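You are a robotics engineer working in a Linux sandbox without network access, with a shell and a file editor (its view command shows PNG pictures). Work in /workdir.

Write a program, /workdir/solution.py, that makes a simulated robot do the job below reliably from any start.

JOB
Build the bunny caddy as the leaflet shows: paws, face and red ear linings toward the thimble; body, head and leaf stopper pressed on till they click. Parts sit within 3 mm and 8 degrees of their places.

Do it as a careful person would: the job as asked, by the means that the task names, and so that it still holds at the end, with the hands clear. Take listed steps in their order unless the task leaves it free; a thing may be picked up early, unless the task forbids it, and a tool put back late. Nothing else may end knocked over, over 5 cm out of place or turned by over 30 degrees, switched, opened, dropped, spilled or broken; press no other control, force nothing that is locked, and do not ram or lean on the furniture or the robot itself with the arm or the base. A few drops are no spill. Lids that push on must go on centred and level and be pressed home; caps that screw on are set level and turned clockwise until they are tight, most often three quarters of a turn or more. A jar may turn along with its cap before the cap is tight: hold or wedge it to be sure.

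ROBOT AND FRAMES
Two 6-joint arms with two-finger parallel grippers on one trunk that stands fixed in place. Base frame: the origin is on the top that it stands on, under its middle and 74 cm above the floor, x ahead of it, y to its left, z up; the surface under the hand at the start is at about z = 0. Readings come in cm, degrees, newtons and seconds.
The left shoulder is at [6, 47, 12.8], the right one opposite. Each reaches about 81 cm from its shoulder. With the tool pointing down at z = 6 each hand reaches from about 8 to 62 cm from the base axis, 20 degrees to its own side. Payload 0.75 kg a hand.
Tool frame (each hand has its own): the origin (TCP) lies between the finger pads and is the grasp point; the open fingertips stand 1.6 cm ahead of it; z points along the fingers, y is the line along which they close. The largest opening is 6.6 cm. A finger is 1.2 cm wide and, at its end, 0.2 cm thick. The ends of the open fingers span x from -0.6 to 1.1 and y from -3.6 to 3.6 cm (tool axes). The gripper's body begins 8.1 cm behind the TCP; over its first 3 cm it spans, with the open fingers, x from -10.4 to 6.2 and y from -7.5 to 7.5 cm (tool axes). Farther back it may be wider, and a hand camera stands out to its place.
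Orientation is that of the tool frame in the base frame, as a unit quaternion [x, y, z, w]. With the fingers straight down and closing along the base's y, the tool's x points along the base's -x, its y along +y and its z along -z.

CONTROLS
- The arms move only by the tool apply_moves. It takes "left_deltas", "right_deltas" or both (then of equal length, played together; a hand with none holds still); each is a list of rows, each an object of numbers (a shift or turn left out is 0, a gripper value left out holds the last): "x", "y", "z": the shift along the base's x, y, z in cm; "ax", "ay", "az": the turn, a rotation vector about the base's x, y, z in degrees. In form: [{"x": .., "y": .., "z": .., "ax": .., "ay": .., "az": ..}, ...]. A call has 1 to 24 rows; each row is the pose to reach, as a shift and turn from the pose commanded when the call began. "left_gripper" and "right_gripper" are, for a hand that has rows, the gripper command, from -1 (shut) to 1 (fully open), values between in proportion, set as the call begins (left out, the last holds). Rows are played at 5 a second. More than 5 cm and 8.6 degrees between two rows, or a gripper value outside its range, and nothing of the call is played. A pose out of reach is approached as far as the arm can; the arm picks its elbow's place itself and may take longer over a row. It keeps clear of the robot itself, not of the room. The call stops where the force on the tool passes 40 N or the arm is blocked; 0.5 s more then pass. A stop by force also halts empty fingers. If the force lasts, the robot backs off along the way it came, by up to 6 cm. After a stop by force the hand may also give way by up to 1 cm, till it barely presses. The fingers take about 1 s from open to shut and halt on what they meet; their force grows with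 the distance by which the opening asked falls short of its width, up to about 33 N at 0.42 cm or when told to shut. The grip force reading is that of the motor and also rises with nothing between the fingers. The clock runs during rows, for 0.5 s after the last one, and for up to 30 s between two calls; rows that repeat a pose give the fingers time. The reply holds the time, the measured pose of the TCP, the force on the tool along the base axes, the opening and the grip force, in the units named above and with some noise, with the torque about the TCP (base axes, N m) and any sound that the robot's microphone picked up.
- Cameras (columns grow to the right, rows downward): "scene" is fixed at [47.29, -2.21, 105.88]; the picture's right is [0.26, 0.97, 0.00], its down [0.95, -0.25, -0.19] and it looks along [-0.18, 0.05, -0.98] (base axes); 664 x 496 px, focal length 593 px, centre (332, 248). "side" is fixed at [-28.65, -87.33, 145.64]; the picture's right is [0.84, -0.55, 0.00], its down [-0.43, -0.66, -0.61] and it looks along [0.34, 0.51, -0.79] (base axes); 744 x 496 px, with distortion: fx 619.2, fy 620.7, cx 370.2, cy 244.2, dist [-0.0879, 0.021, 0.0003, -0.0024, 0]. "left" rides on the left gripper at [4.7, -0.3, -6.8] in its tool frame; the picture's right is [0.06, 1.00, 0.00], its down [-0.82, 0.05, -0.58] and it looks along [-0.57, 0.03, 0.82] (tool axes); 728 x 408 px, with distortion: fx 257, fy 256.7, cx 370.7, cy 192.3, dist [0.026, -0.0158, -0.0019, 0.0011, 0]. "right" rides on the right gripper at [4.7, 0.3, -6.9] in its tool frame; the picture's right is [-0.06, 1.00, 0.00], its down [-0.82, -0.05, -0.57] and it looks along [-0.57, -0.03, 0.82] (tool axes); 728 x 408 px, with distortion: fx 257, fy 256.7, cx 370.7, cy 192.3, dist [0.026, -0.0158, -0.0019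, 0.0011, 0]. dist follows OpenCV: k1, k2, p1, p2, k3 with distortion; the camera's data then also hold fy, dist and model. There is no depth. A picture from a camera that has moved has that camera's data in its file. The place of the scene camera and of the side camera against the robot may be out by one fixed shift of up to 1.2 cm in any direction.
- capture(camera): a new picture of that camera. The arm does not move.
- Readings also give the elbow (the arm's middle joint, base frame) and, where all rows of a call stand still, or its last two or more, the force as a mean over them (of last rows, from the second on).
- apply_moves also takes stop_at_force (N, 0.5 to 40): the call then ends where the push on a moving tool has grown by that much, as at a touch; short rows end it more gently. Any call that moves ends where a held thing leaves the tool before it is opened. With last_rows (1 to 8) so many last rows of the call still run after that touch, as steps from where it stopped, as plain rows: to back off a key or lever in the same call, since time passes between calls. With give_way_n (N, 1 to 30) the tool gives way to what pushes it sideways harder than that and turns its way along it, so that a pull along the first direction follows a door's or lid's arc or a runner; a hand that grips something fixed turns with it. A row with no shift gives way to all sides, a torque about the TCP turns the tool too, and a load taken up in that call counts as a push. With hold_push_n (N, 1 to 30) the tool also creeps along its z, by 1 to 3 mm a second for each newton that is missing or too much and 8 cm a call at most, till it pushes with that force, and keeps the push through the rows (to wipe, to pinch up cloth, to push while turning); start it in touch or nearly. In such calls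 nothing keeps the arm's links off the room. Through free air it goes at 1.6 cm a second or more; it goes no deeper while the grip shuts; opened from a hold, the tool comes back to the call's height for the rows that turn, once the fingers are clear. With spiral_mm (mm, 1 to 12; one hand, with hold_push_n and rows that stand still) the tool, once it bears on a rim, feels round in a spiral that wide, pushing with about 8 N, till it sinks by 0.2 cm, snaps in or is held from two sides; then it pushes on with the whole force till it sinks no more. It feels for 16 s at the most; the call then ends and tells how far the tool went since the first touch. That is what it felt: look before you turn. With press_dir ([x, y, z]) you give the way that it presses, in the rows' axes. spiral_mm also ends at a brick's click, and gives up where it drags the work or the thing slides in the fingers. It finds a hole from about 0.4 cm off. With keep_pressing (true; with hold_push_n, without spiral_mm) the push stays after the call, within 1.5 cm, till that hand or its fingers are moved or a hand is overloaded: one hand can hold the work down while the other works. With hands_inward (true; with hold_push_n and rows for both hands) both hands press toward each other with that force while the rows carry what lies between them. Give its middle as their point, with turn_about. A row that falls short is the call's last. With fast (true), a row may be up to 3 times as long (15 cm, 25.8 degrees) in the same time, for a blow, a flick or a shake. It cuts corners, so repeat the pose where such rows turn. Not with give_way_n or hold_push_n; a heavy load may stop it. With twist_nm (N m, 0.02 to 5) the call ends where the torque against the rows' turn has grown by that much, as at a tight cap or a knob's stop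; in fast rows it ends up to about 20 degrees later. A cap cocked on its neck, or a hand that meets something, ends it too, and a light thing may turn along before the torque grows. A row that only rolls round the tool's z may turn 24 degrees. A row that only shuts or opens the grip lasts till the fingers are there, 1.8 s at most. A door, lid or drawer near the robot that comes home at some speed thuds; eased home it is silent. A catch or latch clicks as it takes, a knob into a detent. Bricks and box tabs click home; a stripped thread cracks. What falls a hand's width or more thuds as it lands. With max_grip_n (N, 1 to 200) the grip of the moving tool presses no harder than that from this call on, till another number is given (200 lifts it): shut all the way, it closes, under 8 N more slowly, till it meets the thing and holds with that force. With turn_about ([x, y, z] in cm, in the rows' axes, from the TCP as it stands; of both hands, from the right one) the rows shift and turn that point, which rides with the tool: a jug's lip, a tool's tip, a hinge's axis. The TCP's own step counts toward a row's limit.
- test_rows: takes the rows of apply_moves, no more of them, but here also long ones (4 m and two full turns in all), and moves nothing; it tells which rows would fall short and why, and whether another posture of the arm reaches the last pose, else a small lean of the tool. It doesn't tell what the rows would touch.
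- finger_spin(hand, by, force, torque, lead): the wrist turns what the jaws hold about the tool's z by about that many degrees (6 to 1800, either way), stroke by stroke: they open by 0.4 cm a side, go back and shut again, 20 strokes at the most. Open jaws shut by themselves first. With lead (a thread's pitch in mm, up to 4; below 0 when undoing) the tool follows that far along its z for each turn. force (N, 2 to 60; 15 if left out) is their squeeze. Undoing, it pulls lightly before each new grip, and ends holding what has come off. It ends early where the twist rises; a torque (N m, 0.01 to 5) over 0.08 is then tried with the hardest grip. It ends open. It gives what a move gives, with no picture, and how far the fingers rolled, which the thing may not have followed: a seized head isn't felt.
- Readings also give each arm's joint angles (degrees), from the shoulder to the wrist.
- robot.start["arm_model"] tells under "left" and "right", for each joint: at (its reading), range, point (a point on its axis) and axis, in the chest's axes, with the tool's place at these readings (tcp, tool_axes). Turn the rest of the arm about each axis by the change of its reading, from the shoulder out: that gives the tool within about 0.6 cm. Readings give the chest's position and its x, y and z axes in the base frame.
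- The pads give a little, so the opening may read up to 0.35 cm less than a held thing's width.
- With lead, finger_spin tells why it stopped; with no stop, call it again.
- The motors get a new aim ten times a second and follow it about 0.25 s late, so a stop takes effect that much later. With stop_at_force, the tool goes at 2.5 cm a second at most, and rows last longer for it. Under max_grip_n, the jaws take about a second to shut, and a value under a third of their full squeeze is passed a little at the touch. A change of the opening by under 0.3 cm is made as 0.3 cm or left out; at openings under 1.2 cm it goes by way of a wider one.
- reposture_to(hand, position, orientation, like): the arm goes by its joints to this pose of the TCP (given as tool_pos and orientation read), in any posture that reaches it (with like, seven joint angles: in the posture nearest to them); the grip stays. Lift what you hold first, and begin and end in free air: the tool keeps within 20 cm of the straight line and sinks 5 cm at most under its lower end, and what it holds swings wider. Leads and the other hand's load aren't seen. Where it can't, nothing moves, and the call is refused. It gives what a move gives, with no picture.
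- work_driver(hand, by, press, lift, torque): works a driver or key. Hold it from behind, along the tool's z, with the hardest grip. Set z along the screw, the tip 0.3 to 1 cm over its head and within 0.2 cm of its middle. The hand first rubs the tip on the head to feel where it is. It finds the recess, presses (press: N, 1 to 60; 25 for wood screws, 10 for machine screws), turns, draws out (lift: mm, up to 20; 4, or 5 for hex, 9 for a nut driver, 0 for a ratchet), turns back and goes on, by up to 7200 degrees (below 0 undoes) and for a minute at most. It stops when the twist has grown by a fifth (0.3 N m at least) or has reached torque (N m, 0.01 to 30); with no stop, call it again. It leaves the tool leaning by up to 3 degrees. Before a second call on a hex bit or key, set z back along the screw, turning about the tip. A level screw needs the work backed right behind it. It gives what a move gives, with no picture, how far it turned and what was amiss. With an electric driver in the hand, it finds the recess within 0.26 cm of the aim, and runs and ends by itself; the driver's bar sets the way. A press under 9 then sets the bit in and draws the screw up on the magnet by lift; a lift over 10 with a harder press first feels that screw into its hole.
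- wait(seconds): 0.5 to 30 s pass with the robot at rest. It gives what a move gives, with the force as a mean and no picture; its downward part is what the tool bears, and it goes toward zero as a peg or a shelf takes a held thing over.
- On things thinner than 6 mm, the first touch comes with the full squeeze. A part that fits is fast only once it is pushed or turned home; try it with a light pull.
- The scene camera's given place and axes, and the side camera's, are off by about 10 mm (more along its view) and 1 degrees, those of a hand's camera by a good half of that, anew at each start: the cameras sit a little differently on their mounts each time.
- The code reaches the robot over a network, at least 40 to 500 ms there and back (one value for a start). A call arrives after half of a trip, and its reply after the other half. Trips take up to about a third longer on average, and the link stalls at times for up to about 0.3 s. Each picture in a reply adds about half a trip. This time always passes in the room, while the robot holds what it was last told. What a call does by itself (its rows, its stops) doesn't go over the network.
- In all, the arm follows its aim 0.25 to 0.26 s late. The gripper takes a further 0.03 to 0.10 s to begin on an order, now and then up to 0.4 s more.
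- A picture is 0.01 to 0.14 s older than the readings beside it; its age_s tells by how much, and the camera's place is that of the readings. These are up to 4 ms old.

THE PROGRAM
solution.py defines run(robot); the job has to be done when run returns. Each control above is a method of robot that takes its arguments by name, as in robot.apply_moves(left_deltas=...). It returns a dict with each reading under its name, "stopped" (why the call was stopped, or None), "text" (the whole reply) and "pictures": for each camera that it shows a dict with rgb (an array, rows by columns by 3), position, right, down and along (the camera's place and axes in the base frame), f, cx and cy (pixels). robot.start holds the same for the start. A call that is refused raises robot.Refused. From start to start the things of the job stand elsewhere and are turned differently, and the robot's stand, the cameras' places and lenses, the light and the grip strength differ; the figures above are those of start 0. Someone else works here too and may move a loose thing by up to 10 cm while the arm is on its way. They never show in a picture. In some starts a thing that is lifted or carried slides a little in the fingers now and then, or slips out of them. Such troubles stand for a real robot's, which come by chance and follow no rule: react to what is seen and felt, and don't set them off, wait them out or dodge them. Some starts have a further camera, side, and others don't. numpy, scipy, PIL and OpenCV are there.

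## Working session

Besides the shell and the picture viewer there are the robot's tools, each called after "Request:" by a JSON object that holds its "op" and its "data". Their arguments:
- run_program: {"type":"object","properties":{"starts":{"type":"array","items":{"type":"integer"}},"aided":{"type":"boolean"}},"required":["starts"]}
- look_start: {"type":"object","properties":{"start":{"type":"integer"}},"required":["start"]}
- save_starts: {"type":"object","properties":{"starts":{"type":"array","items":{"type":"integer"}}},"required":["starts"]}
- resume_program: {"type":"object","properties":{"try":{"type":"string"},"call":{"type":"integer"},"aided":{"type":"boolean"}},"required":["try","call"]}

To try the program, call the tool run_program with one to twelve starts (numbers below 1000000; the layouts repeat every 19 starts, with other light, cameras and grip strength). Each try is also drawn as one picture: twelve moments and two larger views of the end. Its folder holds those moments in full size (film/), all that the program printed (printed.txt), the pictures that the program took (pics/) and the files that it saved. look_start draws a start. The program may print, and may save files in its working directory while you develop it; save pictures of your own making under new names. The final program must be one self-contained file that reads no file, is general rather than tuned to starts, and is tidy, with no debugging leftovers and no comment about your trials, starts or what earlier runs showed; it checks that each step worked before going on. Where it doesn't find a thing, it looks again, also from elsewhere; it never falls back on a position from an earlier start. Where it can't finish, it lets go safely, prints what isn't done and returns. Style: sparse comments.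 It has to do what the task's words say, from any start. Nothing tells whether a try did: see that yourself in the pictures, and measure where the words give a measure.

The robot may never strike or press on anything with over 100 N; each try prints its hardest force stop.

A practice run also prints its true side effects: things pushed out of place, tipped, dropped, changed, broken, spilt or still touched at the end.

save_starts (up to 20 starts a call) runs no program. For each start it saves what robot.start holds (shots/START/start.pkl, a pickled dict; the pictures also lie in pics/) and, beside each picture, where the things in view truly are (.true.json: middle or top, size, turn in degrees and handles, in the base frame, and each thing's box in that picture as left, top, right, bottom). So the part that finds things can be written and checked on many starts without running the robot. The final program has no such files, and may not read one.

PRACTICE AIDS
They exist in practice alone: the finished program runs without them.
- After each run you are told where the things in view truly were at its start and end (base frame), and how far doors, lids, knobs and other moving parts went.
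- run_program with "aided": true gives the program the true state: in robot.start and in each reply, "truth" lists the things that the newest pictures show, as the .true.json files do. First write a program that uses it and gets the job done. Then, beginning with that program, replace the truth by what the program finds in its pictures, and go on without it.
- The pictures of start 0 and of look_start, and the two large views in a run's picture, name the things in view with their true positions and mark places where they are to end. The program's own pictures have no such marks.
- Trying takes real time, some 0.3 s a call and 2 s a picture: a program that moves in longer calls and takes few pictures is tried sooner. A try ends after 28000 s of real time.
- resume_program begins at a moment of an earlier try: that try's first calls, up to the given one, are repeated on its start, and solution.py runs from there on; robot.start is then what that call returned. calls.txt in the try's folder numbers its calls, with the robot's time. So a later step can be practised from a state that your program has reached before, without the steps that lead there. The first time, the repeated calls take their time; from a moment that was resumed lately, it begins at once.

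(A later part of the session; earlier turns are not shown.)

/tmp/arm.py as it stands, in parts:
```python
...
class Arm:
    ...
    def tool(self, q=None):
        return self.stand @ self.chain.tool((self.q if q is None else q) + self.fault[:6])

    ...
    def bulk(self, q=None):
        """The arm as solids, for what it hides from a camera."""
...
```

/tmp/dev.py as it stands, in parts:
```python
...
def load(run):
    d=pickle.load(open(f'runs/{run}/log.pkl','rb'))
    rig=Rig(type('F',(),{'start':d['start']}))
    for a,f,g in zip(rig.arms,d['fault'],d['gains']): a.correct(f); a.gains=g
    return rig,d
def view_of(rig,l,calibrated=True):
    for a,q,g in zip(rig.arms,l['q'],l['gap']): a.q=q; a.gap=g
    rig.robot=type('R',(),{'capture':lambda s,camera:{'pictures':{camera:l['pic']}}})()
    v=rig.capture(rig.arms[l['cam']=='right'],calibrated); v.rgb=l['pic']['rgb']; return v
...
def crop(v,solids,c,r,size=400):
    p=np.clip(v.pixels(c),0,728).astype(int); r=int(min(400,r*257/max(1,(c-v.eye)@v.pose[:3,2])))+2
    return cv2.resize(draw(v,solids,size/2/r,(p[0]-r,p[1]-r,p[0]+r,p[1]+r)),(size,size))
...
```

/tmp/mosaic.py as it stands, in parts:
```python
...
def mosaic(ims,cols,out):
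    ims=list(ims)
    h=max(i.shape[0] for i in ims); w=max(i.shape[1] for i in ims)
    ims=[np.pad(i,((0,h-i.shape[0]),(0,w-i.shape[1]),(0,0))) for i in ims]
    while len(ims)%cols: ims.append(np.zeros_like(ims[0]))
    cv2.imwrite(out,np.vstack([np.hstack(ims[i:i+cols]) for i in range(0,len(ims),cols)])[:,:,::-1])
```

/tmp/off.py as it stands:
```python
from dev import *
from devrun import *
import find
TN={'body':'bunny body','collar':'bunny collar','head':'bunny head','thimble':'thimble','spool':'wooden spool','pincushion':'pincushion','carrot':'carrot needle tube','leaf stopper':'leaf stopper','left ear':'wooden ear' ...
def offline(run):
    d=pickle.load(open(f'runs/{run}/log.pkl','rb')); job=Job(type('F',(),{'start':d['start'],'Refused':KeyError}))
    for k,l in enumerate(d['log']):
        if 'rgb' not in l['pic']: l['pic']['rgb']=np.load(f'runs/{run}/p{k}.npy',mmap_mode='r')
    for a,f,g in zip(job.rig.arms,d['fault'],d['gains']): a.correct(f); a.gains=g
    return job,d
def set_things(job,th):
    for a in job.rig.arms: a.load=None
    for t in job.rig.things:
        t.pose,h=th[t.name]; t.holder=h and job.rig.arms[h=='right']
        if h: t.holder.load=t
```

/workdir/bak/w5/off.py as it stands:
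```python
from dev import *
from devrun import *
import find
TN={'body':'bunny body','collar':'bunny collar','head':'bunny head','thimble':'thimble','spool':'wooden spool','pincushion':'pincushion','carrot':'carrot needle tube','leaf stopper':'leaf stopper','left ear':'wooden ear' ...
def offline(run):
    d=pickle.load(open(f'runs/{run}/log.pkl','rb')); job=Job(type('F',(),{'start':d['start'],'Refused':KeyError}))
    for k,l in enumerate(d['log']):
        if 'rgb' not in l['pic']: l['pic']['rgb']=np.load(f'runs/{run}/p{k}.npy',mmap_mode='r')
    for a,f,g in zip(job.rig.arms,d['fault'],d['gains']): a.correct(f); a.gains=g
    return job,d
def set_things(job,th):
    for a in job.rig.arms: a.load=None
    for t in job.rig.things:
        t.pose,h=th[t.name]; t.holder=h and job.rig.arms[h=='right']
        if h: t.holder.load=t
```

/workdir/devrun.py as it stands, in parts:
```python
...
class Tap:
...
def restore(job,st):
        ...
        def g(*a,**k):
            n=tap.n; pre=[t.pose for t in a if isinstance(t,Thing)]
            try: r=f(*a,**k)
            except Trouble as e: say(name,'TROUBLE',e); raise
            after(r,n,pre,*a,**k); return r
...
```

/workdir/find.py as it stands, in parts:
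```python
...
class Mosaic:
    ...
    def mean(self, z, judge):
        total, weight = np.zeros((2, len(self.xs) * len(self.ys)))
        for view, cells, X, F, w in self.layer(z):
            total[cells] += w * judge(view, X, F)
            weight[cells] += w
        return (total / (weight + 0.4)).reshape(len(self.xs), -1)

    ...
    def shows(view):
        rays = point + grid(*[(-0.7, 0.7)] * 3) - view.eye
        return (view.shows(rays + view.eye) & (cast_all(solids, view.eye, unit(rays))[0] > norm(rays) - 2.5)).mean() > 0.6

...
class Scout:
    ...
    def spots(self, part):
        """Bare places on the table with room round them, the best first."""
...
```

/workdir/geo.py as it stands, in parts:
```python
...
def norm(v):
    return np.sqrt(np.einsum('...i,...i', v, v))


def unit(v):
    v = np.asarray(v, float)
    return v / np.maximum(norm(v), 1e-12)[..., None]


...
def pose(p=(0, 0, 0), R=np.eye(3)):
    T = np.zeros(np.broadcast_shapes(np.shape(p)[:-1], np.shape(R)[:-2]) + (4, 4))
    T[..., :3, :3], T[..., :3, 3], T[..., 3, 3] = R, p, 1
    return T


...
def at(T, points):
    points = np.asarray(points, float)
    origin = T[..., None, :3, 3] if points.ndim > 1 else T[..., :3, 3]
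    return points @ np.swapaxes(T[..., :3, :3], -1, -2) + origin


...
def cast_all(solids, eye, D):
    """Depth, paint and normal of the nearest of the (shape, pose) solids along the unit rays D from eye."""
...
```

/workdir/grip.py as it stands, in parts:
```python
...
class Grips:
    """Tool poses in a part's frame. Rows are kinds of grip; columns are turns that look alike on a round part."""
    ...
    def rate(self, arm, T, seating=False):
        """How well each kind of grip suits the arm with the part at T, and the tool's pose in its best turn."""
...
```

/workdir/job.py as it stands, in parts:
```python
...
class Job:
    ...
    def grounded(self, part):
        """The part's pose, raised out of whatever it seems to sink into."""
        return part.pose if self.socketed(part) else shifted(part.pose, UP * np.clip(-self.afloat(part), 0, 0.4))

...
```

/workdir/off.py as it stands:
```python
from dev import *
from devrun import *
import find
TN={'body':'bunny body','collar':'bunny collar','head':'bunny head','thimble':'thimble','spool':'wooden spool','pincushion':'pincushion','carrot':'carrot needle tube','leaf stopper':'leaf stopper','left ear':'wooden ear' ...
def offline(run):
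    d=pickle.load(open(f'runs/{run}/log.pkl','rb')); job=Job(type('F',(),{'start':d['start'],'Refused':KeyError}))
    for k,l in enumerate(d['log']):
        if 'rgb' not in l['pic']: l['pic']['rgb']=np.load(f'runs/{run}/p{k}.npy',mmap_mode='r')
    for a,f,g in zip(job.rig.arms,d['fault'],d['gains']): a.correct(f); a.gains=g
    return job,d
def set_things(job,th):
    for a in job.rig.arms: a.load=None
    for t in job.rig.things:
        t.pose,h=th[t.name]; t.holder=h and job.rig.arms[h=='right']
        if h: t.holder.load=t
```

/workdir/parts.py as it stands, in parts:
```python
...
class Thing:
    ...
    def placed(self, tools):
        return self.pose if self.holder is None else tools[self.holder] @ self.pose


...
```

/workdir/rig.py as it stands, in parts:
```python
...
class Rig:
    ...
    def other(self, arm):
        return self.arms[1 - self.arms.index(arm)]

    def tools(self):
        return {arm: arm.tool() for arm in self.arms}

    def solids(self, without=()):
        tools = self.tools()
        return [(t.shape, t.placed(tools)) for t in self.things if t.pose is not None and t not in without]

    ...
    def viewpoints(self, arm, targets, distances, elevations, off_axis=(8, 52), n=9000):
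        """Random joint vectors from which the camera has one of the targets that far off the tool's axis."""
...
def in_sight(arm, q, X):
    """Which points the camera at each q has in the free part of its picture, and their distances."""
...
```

View /workdir/view/a.png

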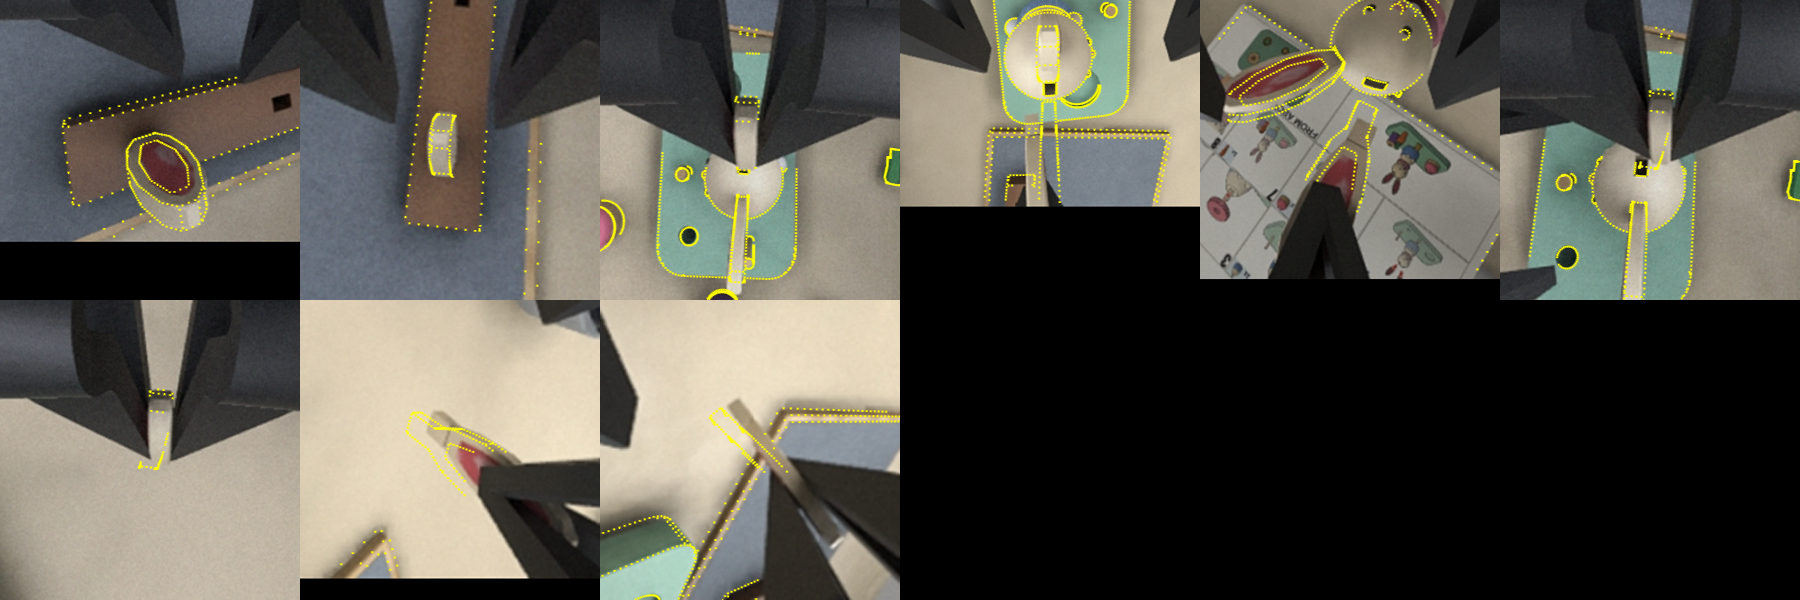

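```bash
cd /workdir && cat > t21.py <<'E'
from off import *
job,d=offline('018_start8'); restore(job,pickle.load(open(f'runs/018_start8/ck.pkl','rb'))['ck']['survey']); sc=job.scout; rig=job.rig
for a in rig.arms: a.q=a.home
p=job.parts[0]; g=Grips(rig,p); T=job.grounded(p); print(T,[t.name for t in rig.things if t.pose is None])
print([g.rate(a,T)[0].max() for a in rig.arms],[g.rate(a,p.goal,True)[0].max() for a in rig.arms],[*sc.spots(p)])
job,d=offline('018_start15'); rig=job.rig
for k in (117,120):
    l=d['log'][k]; view_of(rig,l); set_things(job,l['things']); p=job.parts[-1]; a=rig.other(p.holder)
    pr=at(p.placed(rig.tools()),p.shape.probes); q=rig.viewpoints(a,pr.mean(0),(11,20),(12,55)); eyes=(a.tool(q)@a.mount)[:,:3,3]
    fr,dist=in_sight(a,q,pr); so=rig.solids((p,p.on))+rig.fixtures+p.holder.bulk()
    cl=np.array([cast_all(so,x,unit(eyes-x))[0] for x in pr]).T>dist
    print(k,l['cam'],a.name,a.q,a.gap,len(q),np.sort((fr&cl).mean(1))[-5:],p.pose[:3,3],p.pose[:3,2])
E
OMP_NUM_THREADS=1 python t21.py; grep -v " servo" runs/018_start15/dev.txt | sed -n '/\[carrot\]/,$p' | head -14 | cut -c1-200
```

```text
[[-0.18  0.1  -0.98 26.07]
 [ 0.69  0.73 -0.05 53.25]
 [ 0.7  -0.68 -0.2   3.27]
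 [ 0.    0.    0.    1.  ]] []
[np.float64(-0.3243747006995784), np.float64(-inf)] [np.float64(-0.16000000000000003), np.float64(-0.5707270460717758)] [array([ 44., -34.])]
117 right left [-21.86 -29.47 110.4   -0.05 100.94  -2.4 ] 6.6 1 [1.] [ 2.11 -0.    3.13] [-0.7   0.   -0.71]
120 right left [-22.24 -30.26 110.86   0.34  99.46  -1.34] 6.6 0 [] [ 2.02 -0.05  3.13] [-0.71  0.03 -0.7 ]
 661 p113 [carrot] t 1659 cpu 73
 671 p115   confirm 2 0.77 [-0.08 -0.1   0.48 -7.37 -3.53 -0.54] at [ 29.1 -36.5   1.6] tilt 84 ([29.0, -36.4, 1.6], -136.0, 85)
 671 p115 pick leaf stopper False right seat score -2.4 tilts 39 37 h 2.6 cost 0.54 w 1.62 gap 3.48
 677 p117   confirm 2 0.75 [-0.01 -0.02  0.08 -0.19 -0.1   0.04] at [ 29.1 -36.5   1.7] tilt 85 ([29.0, -36.4, 1.6], -136.0, 85)
 684 p117 pick leaf stopper True right seat score -2.5 tilts 39 45 h 2.6 cost 0.54 w 1.62 gap 1.58
 688 p118   regard 1 False 0.19 n 83 d [0. 0. 0. 0. 0. 0.]
 695 p120   regard 3 True 0.49 n 189 d [-0.09 -0.05 -0.01  1.31  0.57 -1.3 ]
 701 p121   measure 1 [0.21 0.83 0.4 ] n [83 52 82] d [0. 0. 0. 0. 0. 0.] 
 701 p121   regard 1 False 0.21 n 82 d [0. 0. 0. 0. 0. 0.]
 701 p121 INSERT FAILED leaf stopper
 705 p122   regard 1 True 0.65 n 82 d [ 0.02  0.01  0.08 -0.65 -0.67  0.63]
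 716 p122   sink mouth 0.2 -> -0.10 rot [-0.1 -0.1  0.2] h/side/Fz 154/17/4 96/16/4 72/12/4 47/6/4 22/15/5 16/10/4 -5/7/5 -10/8/12 -10/10/18 []
 719 p122 put_down leaf stopper [ 29.2 -36.5   1.6]
 725 p124   confirm 2 0.75 [-0.    0.01 -0.03  0.43  0.29 -0.79] at [ 29.2 -36.5   1.6] tilt 84 ([29.1, -36.4, 1.6], -136.0, 85)
```

```bash
cd /workdir && cat > at.py <<'E'
# at.py run first last x y z radius size : raw crops round a point
from off import *
job,d=offline(sys.argv[1]); c=np.array(list(map(float,sys.argv[4:7]))); ims=[]; size=int(sys.argv[8])
for k in range(int(sys.argv[2]),min(int(sys.argv[3]),len(d['log']))):
    v=view_of(job.rig,d['log'][k])
    if v.shows(c[None])[0]:
        im=np.ascontiguousarray(crop(v,[],c,float(sys.argv[7]),size)); cv2.putText(im,f'p{k} {norm(v.eye-c):.0f}',(3,12),0,.45,(255,255,0)); ims.append(im)
n=1800//size; mosaic(ims[:2*n],min(n,len(ims)),'view/a.png')
E
python at.py 018_start12 99 125 18.6 -4.8 0.3 7 225
```

```text
(no output)
```

View /workdir/view/a.png

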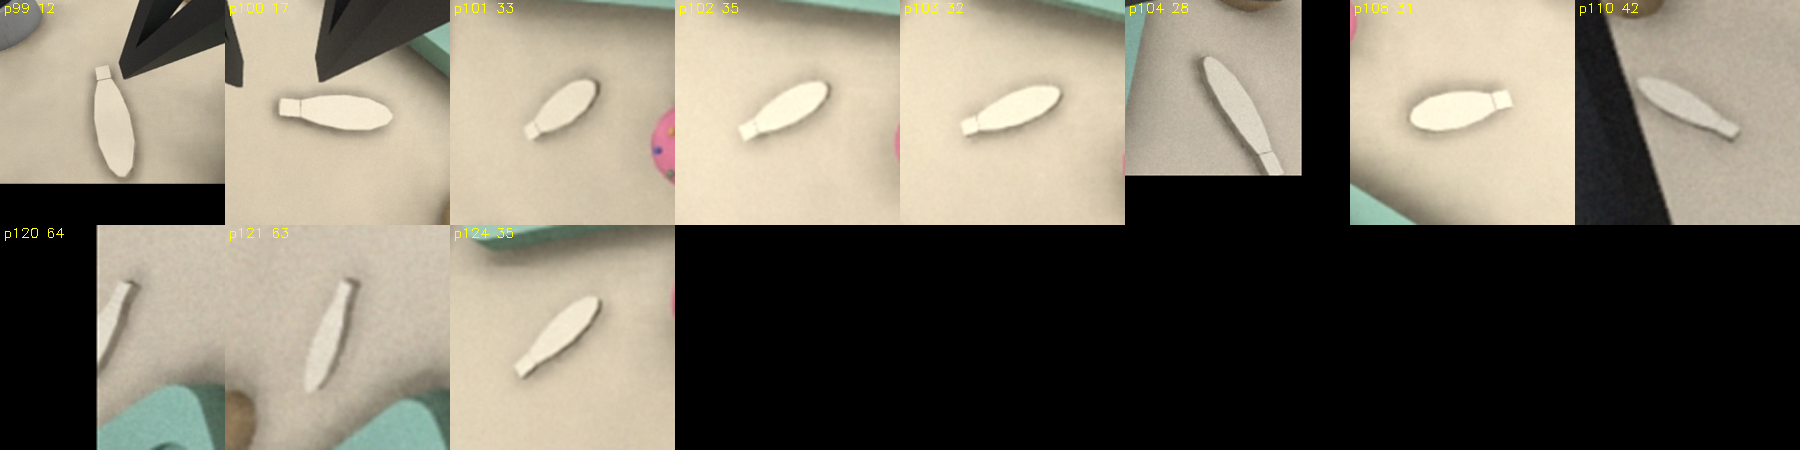

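```bash
cd /workdir && ls && wc -l geo.py kin.py parts.py vision.py arm.py rig.py calib.py find.py grip.py job.py main.py && cat geo.py parts.py
```

```text
arm.py
at.py
b
bak
build.sh
calib.py
d1.py
d2.py
d_survey.py
dev.py
devrun.py
find.py
full.py
geo.py
grip.py
job.py
kin.py
m1.pkl
m6.py
m7.pkl
m7.py
main.py
mosaic.py
moved.py
off.py
old
parts.py
pics
r13.pkl
rig.py
runs
shapes0.py
shots
show.py
sm.sh
solution.py
start0
t1.py
t10.py
t11.py
t12.py
t13.py
t14.py
t15.py
t16.py
t17.py
t18.py
t19.py
t2.pkl
t2.py
t20.py
t21.py
t3.py
t4.py
t5.py
t6.py
t7.py
t8.py
t9.py
view
vis0.py
vision.py
   377 geo.py
    54 kin.py
   135 parts.py
   228 vision.py
   143 arm.py
   315 rig.py
   118 calib.py
   395 find.py
   129 grip.py
   344 job.py
    13 main.py
  2251 total
from contextlib import contextmanager
from copy import copy
from functools import cached_property
from itertools import chain

import cv2
import numpy as np
from scipy.ndimage import gaussian_filter, maximum_filter
from scipy.spatial import ConvexHull
from scipy.spatial.transform import Rotation

X_AXIS, Y_AXIS, UP = np.eye(3)


# ---------------------------------------------------------------- poses

def norm(v):
    return np.sqrt(np.einsum('...i,...i', v, v))


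def unit(v):
    v = np.asarray(v, float)
    return v / np.maximum(norm(v), 1e-12)[..., None]


def turn(vector):
    return cv2.Rodrigues(np.radians(np.asarray(vector, float)))[0]


def turn_of(R):
    return Rotation.from_matrix(R).as_rotvec(degrees=True)


def spin(axis, degrees):
    a = np.radians(degrees)
    i, j = (axis + 1) % 3, (axis + 2) % 3
    R = np.zeros(np.shape(a) + (3, 3))
    R[..., axis, axis] = 1
    R[..., i, i] = R[..., j, j] = np.cos(a)
    R[..., j, i] = np.sin(a)
    R[..., i, j] = -np.sin(a)
    return R


def rx(a):
    return spin(0, a)


def ry(a):
    return spin(1, a)


def rz(a):
    return spin(2, a)


def leaning(toward, tilt, roll=0):
    """Axes whose z points down, leaned by tilt toward that azimuth and rolled about itself."""
    return rz(toward) @ ry(180 - np.asarray(tilt)) @ rz(roll)


def pose(p=(0, 0, 0), R=np.eye(3)):
    T = np.zeros(np.broadcast_shapes(np.shape(p)[:-1], np.shape(R)[:-2]) + (4, 4))
    T[..., :3, :3], T[..., :3, 3], T[..., 3, 3] = R, p, 1
    return T


def inv(T):
    R = np.swapaxes(T[..., :3, :3], -1, -2)
    return pose(-(R @ T[..., :3, 3:])[..., 0], R)


def at(T, points):
    points = np.asarray(points, float)
    origin = T[..., None, :3, 3] if points.ndim > 1 else T[..., :3, 3]
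    return points @ np.swapaxes(T[..., :3, :3], -1, -2) + origin


def nudged(T, step):
    """T shifted by step[:3] (cm) and turned about its origin by step[3:] (degrees)."""
    return pose(T[:3, 3] + step[:3], turn(step[3:]) @ T[:3, :3])


def shifted(T, d):
    return pose(T[..., :3, 3] + d, T[..., :3, :3])


def offset(A, B):
    """The step that nudges B onto A."""
    return np.r_[A[:3, 3] - B[:3, 3], turn_of(A[:3, :3] @ B[:3, :3].T)]


def angle(a, b):
    return np.degrees(np.arccos(np.clip((unit(a) * unit(b)).sum(-1), -1, 1)))


def swing(a, b):
    """The shortest turn that takes direction a to direction b."""
    axis = np.cross(a, b)
    if norm(axis) < 1e-9:
        axis = np.cross(a, [0.3, 0.5, 0.8])
    return turn(unit(axis) * angle(a, b))


def azimuth(v):
    return np.degrees(np.arctan2(v[..., 1], v[..., 0]))


def wrap(a):
    return (a + 180) % 360 - 180


def grid(*axes):
    return np.stack(np.meshgrid(*axes, indexing='ij'), -1).reshape(-1, len(axes)).astype(float)


# ---------------------------------------------------------------- shapes
# Each piece gives its edge lines as seen from an eye, casts rays, and tells its distance from points.

(NONE, DARK, TABLE, MINT, WOOD, CREAM, BLUE, WHITE, PINK, ROSE, RED, PURPLE, GOLD, ORANGE, GREEN, BROWN,
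 FELT) = range(17)


def spaced(length, gap):
    n = max(1, int(round(length / gap)))
    return (np.arange(n) + 0.5) / n


class Lathe:
    """A solid of revolution; rows are (radius, height, paint up to the next row)."""

    def __init__(self, rows, centre=(0, 0), gap=0.18):
        self.r, self.z = np.array([row[:2] for row in rows], float).T
        self.paint = np.array([row[2] for row in rows[:-1]])
        self.centre = np.array([*centre, 0.0])
        self.box = self.centre + [[s * self.r.max(), s * self.r.max(), z]
                                  for s, z in ((-1, self.z.min()), (1, self.z.max()))]
        self.dr, self.dz = np.diff(self.r), np.diff(self.z)
        self.solid = self.dz.max() > 0
        bend = np.abs(wrap(np.diff(np.degrees(np.arctan2(self.dz, self.dr)))))
        sharp = np.r_[True, (bend > 50) | (np.diff(self.paint) != 0), True]
        rings = [(i, a) for i in np.flatnonzero(self.r > 0)
                 for a in 2 * np.pi * spaced(max(2 * np.pi * round(self.r[i], 1), 14 * gap), gap)]
        i, a = np.array(rings).T
        i = i.astype(int)
        self.ring = np.c_[self.r[i] * np.cos(a), self.r[i] * np.sin(a), self.z[i]]
        self.ring_way, self.sharp = np.c_[-np.sin(a), np.cos(a), 0 * a], sharp[i]
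        self.beside = [np.c_[self.dz[j] * np.cos(a), self.dz[j] * np.sin(a), -self.dr[j]]
                       for j in (np.maximum(i - 1, 0), np.minimum(i, len(self.dz) - 1))]
        walls = [(i, s) for i in np.flatnonzero(self.dz > 1e-6)
                 for s in spaced(round(np.hypot(self.dr[i], self.dz[i]), 1), gap)]
        i, s = np.array(walls).reshape(-1, 2).T
        i = i.astype(int)
        self.wall = self.r[i] + s * self.dr[i], self.z[i] + s * self.dz[i], self.dr[i] / self.dz[i]

    def lines(self, eye):
        e = eye - self.centre
        r, z, slope = self.wall
        c = (r + slope * (e[2] - z)) / max(np.hypot(e[0], e[1]), 1e-6)
        half = np.arccos(np.where(np.abs(c) < 1, c, np.nan))
        below, above = (((e - self.ring) * normal).sum(1) > 0 for normal in self.beside)
        points, ways = [np.where((self.sharp | (below != above))[:, None], self.ring, np.nan)], [self.ring_way]
        for a in (np.arctan2(e[1], e[0]) + half, np.arctan2(e[1], e[0]) - half):
            points.append(np.c_[r * np.cos(a), r * np.sin(a), z])
            ways.append(np.c_[slope * np.cos(a), slope * np.sin(a), 1 + 0 * a])
        return np.vstack(points) + self.centre, np.vstack(ways)

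    def cast(self, eye, D):
        e = eye - self.centre
        flat = np.abs(self.dz) < 1e-6
        k = self.dr / np.where(flat, 1, self.dz)
        r0 = self.r[:-1] + k * (e[2] - self.z[:-1])
        dz = D[:, 2:]
        a = (D[:, :2] ** 2).sum(1, keepdims=True) - (k * dz) ** 2
        b = (D[:, :2] @ e[:2])[:, None] - r0 * k * dz
        root = np.sqrt(b * b - a * (e[0] ** 2 + e[1] ** 2 - r0 ** 2))
        t = np.where(flat, (self.z[:-1] - e[2]) / dz, (-b - np.sign(self.dz) * root) / a)
        x, y = e[0] + t * D[:, :1], e[1] + t * D[:, 1:2]
        s = np.where(flat, (np.sqrt(x * x + y * y) - self.r[:-1]) / self.dr,
                     (e[2] + t * dz - self.z[:-1]) / self.dz)
        t = np.where((s >= 0) & (s <= 1) & (t > 0), t, np.inf)
        i, n = t.argmin(1), np.arange(len(D))
        out = unit(np.c_[x[n, i], y[n, i]])
        return t[n, i], self.paint[i], unit(np.c_[out * self.dz[i, None], -self.dr[i]])

    def distance(self, P):
        if not self.solid:
            return np.full(len(P), np.inf)
        i = np.flatnonzero(self.dz > 1e-6)
        r, z = norm(P[:, :2] - self.centre[:2])[:, None], P[:, 2:]
        s = np.clip(((r - self.r[i]) * self.dr[i] + (z - self.z[i]) * self.dz[i])
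                    / (self.dr[i] ** 2 + self.dz[i] ** 2), 0, 1)
        aside, above = r - self.r[i] - s * self.dr[i], z - self.z[i] - s * self.dz[i]
        inside = (aside < 0) & (z >= self.z[i]) & (z <= self.z[i + 1])
        return np.where(inside, aside, np.sqrt(np.maximum(aside, 0) ** 2 + above ** 2)).min(1)


class Ball:
    """An ellipsoid, cut flat under floor; slots are dark rectangles (x, half length, half width) on its top."""

    def __init__(self, centre, radii, paint, slots=(), floor=None, gap=0.2):
        self.centre, self.radii = np.array(centre, float), np.ones(3) * radii
        self.paint, self.slots, self.floor = paint, slots, floor
        self.box = self.centre + [-self.radii, self.radii]
        self.around = 2 * np.pi * spaced(max(2 * np.pi * round(self.radii[0], 1), 12 * gap), gap)
        self.marks, self.mark_ways = np.zeros((2, 0, 3))
        for x, hx, hy in slots:
            for side in (-1, 1):
                long = np.c_[x + hx * np.linspace(-0.8, 0.8, 9), np.full(9, side * hy)]
                short = np.c_[np.full(5, x + side * hx), hy * np.linspace(-0.65, 0.65, 5)]
                for q, way in ((long, X_AXIS), (short, Y_AXIS)):
                    P = np.c_[q, self.radii[2] * np.sqrt(1 - ((q / self.radii[:2]) ** 2).sum(1))]
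                    n = P / self.radii ** 2
                    self.marks = np.vstack([self.marks, P])
                    self.mark_ways = np.vstack([self.mark_ways, way - UP * (n @ way / n[:, 2])[:, None]])

    def lines(self, eye):
        e = (eye - self.centre) / self.radii
        d = norm(e)
        u = unit([e[1] * 0.79 - e[2] * 0.53, e[2] * 0.31 - e[0] * 0.79, e[0] * 0.53 - e[1] * 0.31])
        v = (e[[1, 2, 0]] * u[[2, 0, 1]] - e[[2, 0, 1]] * u[[1, 2, 0]]) / d
        c, s = np.cos(self.around)[:, None], np.sin(self.around)[:, None]
        outline = (e / d ** 2 + np.sqrt(1 - 1 / d ** 2) * (c * u + s * v)) * self.radii
        return (np.vstack([outline, self.marks]) + self.centre,
                np.vstack([(c * v - s * u) * self.radii, self.mark_ways]))

    def cast(self, eye, D):
        e, d = (eye - self.centre) / self.radii, D / self.radii
        a, b = (d * d).sum(1), d @ e
        t = (-b - np.sqrt(b * b - a * (e @ e - 1))) / a
        P = eye - self.centre + t[:, None] * D
        paint = np.full(len(D), self.paint)
        for x, hx, hy in self.slots:
            paint[(np.abs(P[:, 0] - x) < hx) & (np.abs(P[:, 1]) < hy) & (P[:, 2] > 0)] = DARK
        if self.floor is not None:
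            t[P[:, 2] + self.centre[2] < self.floor] = np.inf
        return np.where(t > 0, t, np.inf), paint, unit(P / self.radii ** 2)

    def distance(self, P):
        return (norm((P - self.centre) / self.radii) - 1) * self.radii.min()


class Hull:
    """The convex hull of corners; holes are upright bores (x, y, radius)."""

    def __init__(self, corners, paint=NONE, holes=()):
        corners = np.asarray(corners, float)
        planes = np.unique(ConvexHull(corners).equations.round(7), axis=0)
        self.normals, self.reach = planes[:, :3], -planes[:, 3]
        self.box = np.array([corners.min(0), corners.max(0)])
        self.paint, self.holes = paint, holes
        self.points = self.ways = np.zeros((0, 3))

    def lines(self, eye):
        return self.points, self.ways

    def cast(self, eye, D):
        rate = D @ self.normals.T
        t = (self.reach - self.normals @ eye) / rate
        enter = np.where(rate < 0, t, -np.inf)
        face, first = enter.argmax(1), enter.max(1)
        hit = (first < np.where(rate > 0, t, np.inf).min(1)) & (first > 0)
        for x, y, r in self.holes:
            hit &= norm(eye[:2] + first[:, None] * D[:, :2] - [x, y]) > r
        return np.where(hit, first, np.inf), np.full(len(D), self.paint), self.normals[face]

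    def distance(self, P):
        return (P @ self.normals.T - self.reach).max(1)


class Slab(Hull):
    """A convex outline in the xy of frame, drawn out from low to high."""

    def __init__(self, outline, low, high, paint, frame=np.eye(4), holes=(), gap=0.3):
        A = np.array(outline, float)
        super().__init__(at(frame, [(*a, z) for a in A for z in (low, high)]), paint, holes)
        rows = [(*(a + s * e), z, *e, 0) for a, e in zip(A, np.roll(A, -1, 0) - A)
                for z in ((low, high) if high - low > 0.05 else (high,)) for s in spaced(round(norm(e), 1), gap)]
        if high - low > gap:
            rows += [(*a, low + s * (high - low), 0, 0, 1) for a in A for s in spaced(round(high - low, 1), gap)]
        rows = np.array(rows)
        self.points, self.ways = at(frame, rows[:, :3]), rows[:, 3:] @ frame[:3, :3].T


class Shape:
    def __init__(self, *pieces):
        self.pieces = pieces
        self.boxes = np.array([piece.box for piece in pieces])
        self.low, self.high = self.boxes[:, 0].min(0), self.boxes[:, 1].max(0)
        self.middle, self.half = (self.low + self.high) / 2, (self.high - self.low) / 2
        self.radius = norm(self.half)

    def lines(self, eye):
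        with np.errstate(all='ignore'):
            points, ways = zip(*(piece.lines(eye) for piece in self.pieces))
        return np.vstack(points), np.vstack(ways)

    def cast(self, eye, D):
        """Depth, paint and normal along the unit rays D."""
        depth, paint, normal = np.full(len(D), np.inf), np.full(len(D), NONE), np.zeros((len(D), 3))
        middles = self.boxes.mean(1) - eye
        passes = (middles @ D.T) ** 2 > (norm(middles) ** 2 - norm(np.diff(self.boxes, axis=1)[:, 0]) ** 2 / 4)[:, None]
        for piece, near in zip(self.pieces, passes):
            if near.any():
                with np.errstate(all='ignore'):
                    t, p, n = piece.cast(eye, D[near])
                first = t < depth[near]
                i = np.flatnonzero(near)[first]
                depth[i], paint[i], normal[i] = t[first], p[first], n[first]
        return depth, paint, normal

    def distance(self, P):
        return np.min([piece.distance(P) for piece in self.pieces], 0)

    @cached_property
    def skin(self):
        points = np.vstack([self.lines(100 * eye)[0] for eye in grid(*[(-1, 0.1, 1)] * 3)])
        points = points[np.isfinite(points[:, 0])]
        return points[points[:, 2] > -0.05]

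    @cached_property
    def cloud(self):
        """The corners of its convex hull."""
        return self.skin[ConvexHull(self.skin, qhull_options='QJ').vertices]

    @cached_property
    def probes(self):
        """A few points spread over it."""
        points = self.skin[:1]
        while len(points) < 14:
            points = np.vstack([points, self.skin[norm(self.skin[:, None] - points).min(1).argmax()]])
        return points

    @cached_property
    def beads(self):
        """Centres and radii of spheres along its axis that together contain it."""
        centres = UP * self.high[2] * spaced(1.6 * self.half[2], self.half[0])[:, None]
        distances = norm(self.skin[:, None] - centres)
        nearest = distances.argmin(1)[:, None] == np.arange(len(centres))
        return centres, (distances * nearest).max(0)


def cast_all(solids, eye, D):
    """Depth, paint and normal of the nearest of the (shape, pose) solids along the unit rays D from eye."""
    depth, paint, normal = np.full(len(D), np.inf), np.full(len(D), NONE), np.zeros((len(D), 3))
    for shape, T in solids:
        middle = at(T, shape.middle) - eye
        near = np.flatnonzero(np.maximum(D @ middle, 0) ** 2 > middle @ middle - shape.radius ** 2)
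        if len(near):
            t, p, n = shape.cast((eye - T[:3, 3]) @ T[:3, :3], D[near] @ T[:3, :3])
            first = t < depth[near]
            i = near[first]
            depth[i], paint[i], normal[i] = t[first], p[first], n[first] @ T[:3, :3].T
    return depth, paint, normal


def gaps(solids, centres, radii, within=2.0):
    """The gap from each sphere to the nearest of the solids, where that is under within."""
    P, r = centres.reshape(-1, 3), np.broadcast_to(radii, centres.shape[:-1]).ravel()
    best = np.full(len(P), float(within))
    for shape, T in solids:
        local = (P - at(T, shape.middle)) @ T[:3, :3]
        near = np.flatnonzero(np.abs(local[:, 0]) - r < shape.half[0] + within)
        near = near[(np.abs(local[near]) - r[near, None] < shape.half + within).all(1)]
        if len(near):
            best[near] = np.minimum(best[near], shape.distance(local[near] + shape.middle) - r[near])
    return best.reshape(centres.shape[:-1])


def rounded(w, h, r, n=8):
    return [(sx * (w / 2 - r) + r * np.cos(a), sy * (h / 2 - r) + r * np.sin(a))
            for k, (sx, sy) in enumerate(((1, 1), (-1, 1), (-1, -1), (1, -1)))
            for a in np.linspace(k * np.pi / 2, (k + 1) * np.pi / 2, n)]


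def oblong(w, h, x=0, y=0):
    return [(x + sx * w / 2, y + sy * h / 2) for sx, sy in ((1, 1), (-1, 1), (-1, -1), (1, -1))]
from geo import *


# ---------------------------------------------------------------- the kit
# Each part has its origin under its middle and faces its -y.

DECK, BOARD_TOP = 2.3, 0.8
BODY_PEG, THIMBLE_PEG, SPOOL_PEG, CARROT_HOLE, RECESS = (0, 1.8), (1.2, -4.2), (7.4, 2.2), (7.2, -3.6), (-7.2, -1.2)
SLOT_X = 1.13
UPRIGHT = pose(R=rx(90))


def peg(centre, radius, top):
    return Lathe([(radius, DECK, WOOD), (radius, top, WOOD), (0, top, WOOD)], centre, gap=0.15)


def pit(centre, radius, top, bottom, paint):
    return Lathe([(radius, top, paint), (radius, bottom, paint), (0, bottom, paint)], centre, gap=0.15)


def mirrored(half):
    return half + [(-x, z) for x, z in half[::-1]]


def board(length, width, top):
    return Shape(Slab(oblong(24, 22), 0, BOARD_TOP - 0.05, WOOD, gap=0.8),
                 Slab(oblong(23, 21), BOARD_TOP - 0.04, BOARD_TOP, FELT, gap=0.8),
                 Slab(oblong(length, width, 0, 7), BOARD_TOP, top, BROWN, gap=0.4))


BASE = Shape(Slab(rounded(21.6, 13.2, 2.6), 0, DECK, MINT, holes=[(*CARROT_HOLE, 0.83), (*RECESS, 2.26)]),
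             peg(BODY_PEG, 0.59, 4), peg(THIMBLE_PEG, 0.59, 3.8), peg(SPOOL_PEG, 0.39, 7.25),
             pit(CARROT_HOLE, 0.83, DECK, 0.7, DARK), pit(RECESS, 2.26, DECK, 1.65, MINT))
BODY = Shape(Lathe([(0, 1.9, DARK), (0.65, 1.9, DARK), (0.65, 0, CREAM), (2.29, 0, CREAM), (2.64, 0.6, BLUE),
                    (2.72, 1.8, BLUE), (2.69, 2.6, BLUE), (2.57, 3.4, BLUE), (2.35, 4.3, CREAM), (1.81, 5.58, CREAM),
                    (1.3, 6.2, CREAM), (0.49, 6.2, WOOD), (0.49, 8.3, WOOD), (0, 8.3, WOOD)]),
             Ball((0, 2.9, 1.3), 0.89, WHITE), *(Ball((x, -2.15, 4.2), 0.64, CREAM) for x in (-1.1, 1.1)))
COLLAR = Shape(Lathe([(0.6, 0, PINK), (2.27, 0, PINK), (2.27, 0.9, PINK), (0.6, 0.9, DARK), (0.6, 0, DARK)]))
HEAD = Shape(Ball((0, 0, 2.2), 2.6, CREAM, [(x, 0.49, 0.33) for x in (-SLOT_X, SLOT_X)], floor=0),
             Lathe([(0, 0, DARK), (0.53, 0, CREAM), (1.39, 0, CREAM)]), Ball((0, -2.55, 2.2), 0.27, PINK),
             *(Ball((x, -2.2, 2.95), 0.22, DARK) for x in (-0.98, 0.98)),
             *(Ball((x, -2.33, 1.75), 0.36, WHITE) for x in (-0.45, 0.45)))
EAR = Shape(Slab(mirrored([(0.45, 1.4), (0.85, 2.3), (1.05, 3.8), (0.95, 5.3), (0.6, 6.6), (0.25, 7.1)]),
                 -0.3, 0.3, CREAM, UPRIGHT, gap=0.15),
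            Slab(mirrored([(0.45, 0), (0.45, 1.45)]), -0.3, 0.3, CREAM, UPRIGHT, gap=0.15),
            Slab(mirrored([(0.3, 2.3), (0.65, 3.8), (0.58, 5.3), (0.25, 6.4)]), 0.3, 0.31, RED, UPRIGHT, gap=0.15))
THIMBLE = Shape(Lathe([(0, 2, GOLD), (0.65, 2, GOLD), (0.8, 0, GOLD), (0.98, 0, GOLD), (0.98, 0.22, GOLD),
                       (0.88, 0.32, GOLD), (0.77, 1.92, GOLD), (0.55, 2.13, GOLD), (0, 2.2, GOLD)], gap=0.12))
SPOOL = Shape(Lathe([(0.5, 0, WOOD), (1.7, 0, WOOD), (1.7, 0.32, WOOD), (1.62, 0.32, PURPLE), (1.62, 3.88, WOOD),
                     (1.7, 3.88, WOOD), (1.7, 4.2, WOOD), (0.5, 4.2, DARK), (0.5, 0, DARK)]))
CUSHION = Shape(Lathe([(0, 0, WOOD), (2.2, 0, WOOD), (2.2, 2.08, WOOD), (0, 2.08, WOOD)]),
                Ball((0, 0, 2.3), (2.17, 2.17, 1.68), ROSE, floor=2.0))
CARROT = Shape(Lathe([(0, 0, ORANGE), (0.6, 0, ORANGE), (0.77, 0.2, ORANGE), (0.78, 1.75, ORANGE),
                      (1.01, 3.2, ORANGE), (1.16, 4.2, ORANGE), (1.245, 5.15, ORANGE), (1.22, 6, ORANGE),
                      (1.05, 6.4, ORANGE), (0.5, 6.4, DARK), (0.5, 3, DARK), (0, 3, DARK)], gap=0.15))
STOPPER = Shape(Lathe([(0, 0, GREEN), (0.49, 0, GREEN), (0.49, 0.9, GREEN), (0.72, 0.9, GREEN), (0.7, 1.8, GREEN),
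                       (0.86, 2.94, GREEN), (0.645, 3.43, GREEN), (0, 3.43, GREEN)], gap=0.12))
BUNNY_BOARD, NOTIONS_BOARD = board(13, 3, 2.2), board(14, 4, 2.4)
LEAFLET = Shape(Slab(oblong(42, 30, 0, 15), -0.04, 0, WHITE, pose(R=rx(62)), gap=1.0),
                Hull([(x, y, z) for x in (-20.5, 20.5) for y, z in ((0.5, 0), (14.3, 26), (19.3, 0))]))
POLE = Shape(Lathe([(5, 0, NONE), (5, 14, NONE), (3, 15, NONE), (3, 70, NONE), (0, 70, NONE)], gap=2))
PEDESTAL = Shape(Lathe([(10.5, 0, NONE), (10.5, 1, NONE), (7.5, 1, NONE), (7.5, 16, NONE), (0, 16, NONE)], gap=2))


class Thing:
    """A shape at a pose; while an arm holds it, the pose is in that arm's tool frame."""

    def __init__(self, name, shape, T=None):
        self.name, self.shape, self.pose, self.holder = name, shape, T, None

    def placed(self, tools):
        return self.pose if self.holder is None else tools[self.holder] @ self.pose


def rests(*tilts, rolls=(0,), step=20):
    """Rotations for these tilts of a part's axis, all the way round."""
    return [rz(a) @ ry(tilt) @ rz(roll) for tilt in tilts for roll in rolls
            for a in (range(0, 360, step) if tilt % 180 else [0])]


class Part(Thing):
    """A loose part.

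    paint shows most at the height blob, rests are the ways it may lie, and holds the heights and widths at
    which it is gripped. It ends at seat in the frame of the thing it goes on, after sliding in by depth.
    """

    def __init__(self, name, shape, paint, blob, rests, holds, on, seat, depth, lean=0, faced=False, clicks=False):
        super().__init__(name, shape)
        self.paint, self.blob, self.rests, self.holds = paint, UP * blob, rests, holds
        self.on, self.seat, self.depth, self.faced, self.clicks = on, pose(seat, ry(lean)), depth, faced, clicks
        self.clicked, self.last = False, None

    @property
    def goal(self):
        """Its pose when seated; the head makes up for half of what the body is turned."""
        turned = azimuth((inv(self.on.goal) @ self.on.pose)[:3, 0]) if self.shape is HEAD else 0
        return self.on.pose @ self.seat @ pose(R=rz(-turned / 2))

    def misfit(self):
        """How it sits against its seat: cm aside, cm high, degrees of tilt and of turn."""
        T = inv(self.goal) @ self.pose
        return np.array([norm(T[:2, 3]), T[2, 3], angle(T[:3, 2], UP), abs(azimuth(T[:3, 0])) * self.faced])

    def engaged(self):
        aside, high, tilt, _ = self.misfit()
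        return aside < 0.6 and high < self.depth and tilt < 25

    def in_place(self):
        loose = self.clicks and not self.clicked
        return (self.misfit() < [0.35, 0.7 if loose else 0.3, 9.5 if self.shape is EAR else 7, 4 if loose else 8]).all()

    def resting(self, xy, R, level=0):
        return pose(np.r_[xy - (R @ self.blob)[:2], level - (self.shape.cloud @ R[2]).min()], R)


def kit(base):
    """The parts in the leaflet's order."""
    body = Part('body', BODY, BLUE, 2.4, rests(0, rolls=range(0, 360, 30)) + rests(85, 101.5, rolls=(-38, -142), step=15),
                [(1.3, 5.38), (1.9, 5.44), (2.6, 5.4)], base, (*BODY_PEG, DECK), 1.7, faced=True, clicks=True)
    collar = Part('collar', COLLAR, PINK, 0.6, rests(0), [(0.5, 4.54)], body, (0, 0, 6.2), 2.1)
    head = Part('head', HEAD, CREAM, 2.2, rests(0), [(2.2, 5.2)], body, (0, 0, 7.1), 1.2, faced=True, clicks=True)
    ears = [Part(name, EAR, RED, 4.2, rests(90, rolls=(90, -90), step=15), [(4.6, 0.6), (5.6, 0.6), (3.9, 2.1)],
                 head, (0.82 * side, 0, 3.38), 1.25, 15 * side, faced=True) for name, side in (('right ear', 1), ('left ear', -1))]
    thimble = Part('thimble', THIMBLE, GOLD, 1.1, rests(0, 96, 180, step=30), [(1.0, 1.67), (1.4, 1.62)],
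                   base, (*THIMBLE_PEG, DECK), 1.5)
    spool = Part('spool', SPOOL, PURPLE, 2.1, rests(0) + rests(90)[:9], [(2.1, 3.3), (2.9, 3.3)],
                 base, (*SPOOL_PEG, DECK), 4.9)
    cushion = Part('pincushion', CUSHION, ROSE, 2.8, rests(0, 90, 135, 180, step=30), [(1.5, 4.4)],
                   base, (*RECESS, 1.65), 0.65)
    carrot = Part('carrot', CARROT, ORANGE, 3.6, rests(0, 84, 180, step=15), [(4.7, 2.42), (5.4, 2.48)],
                  base, (*CARROT_HOLE, 0.7), 1.6)
    stopper = Part('leaf stopper', STOPPER, GREEN, 2, rests(0, 85, 180), [(2.1, 1.5), (2.6, 1.62)],
                   carrot, (0, 0, 5.5), 0.9, clicks=True)
    return [body, collar, head, *ears, thimble, spool, cushion, carrot, stopper]
```

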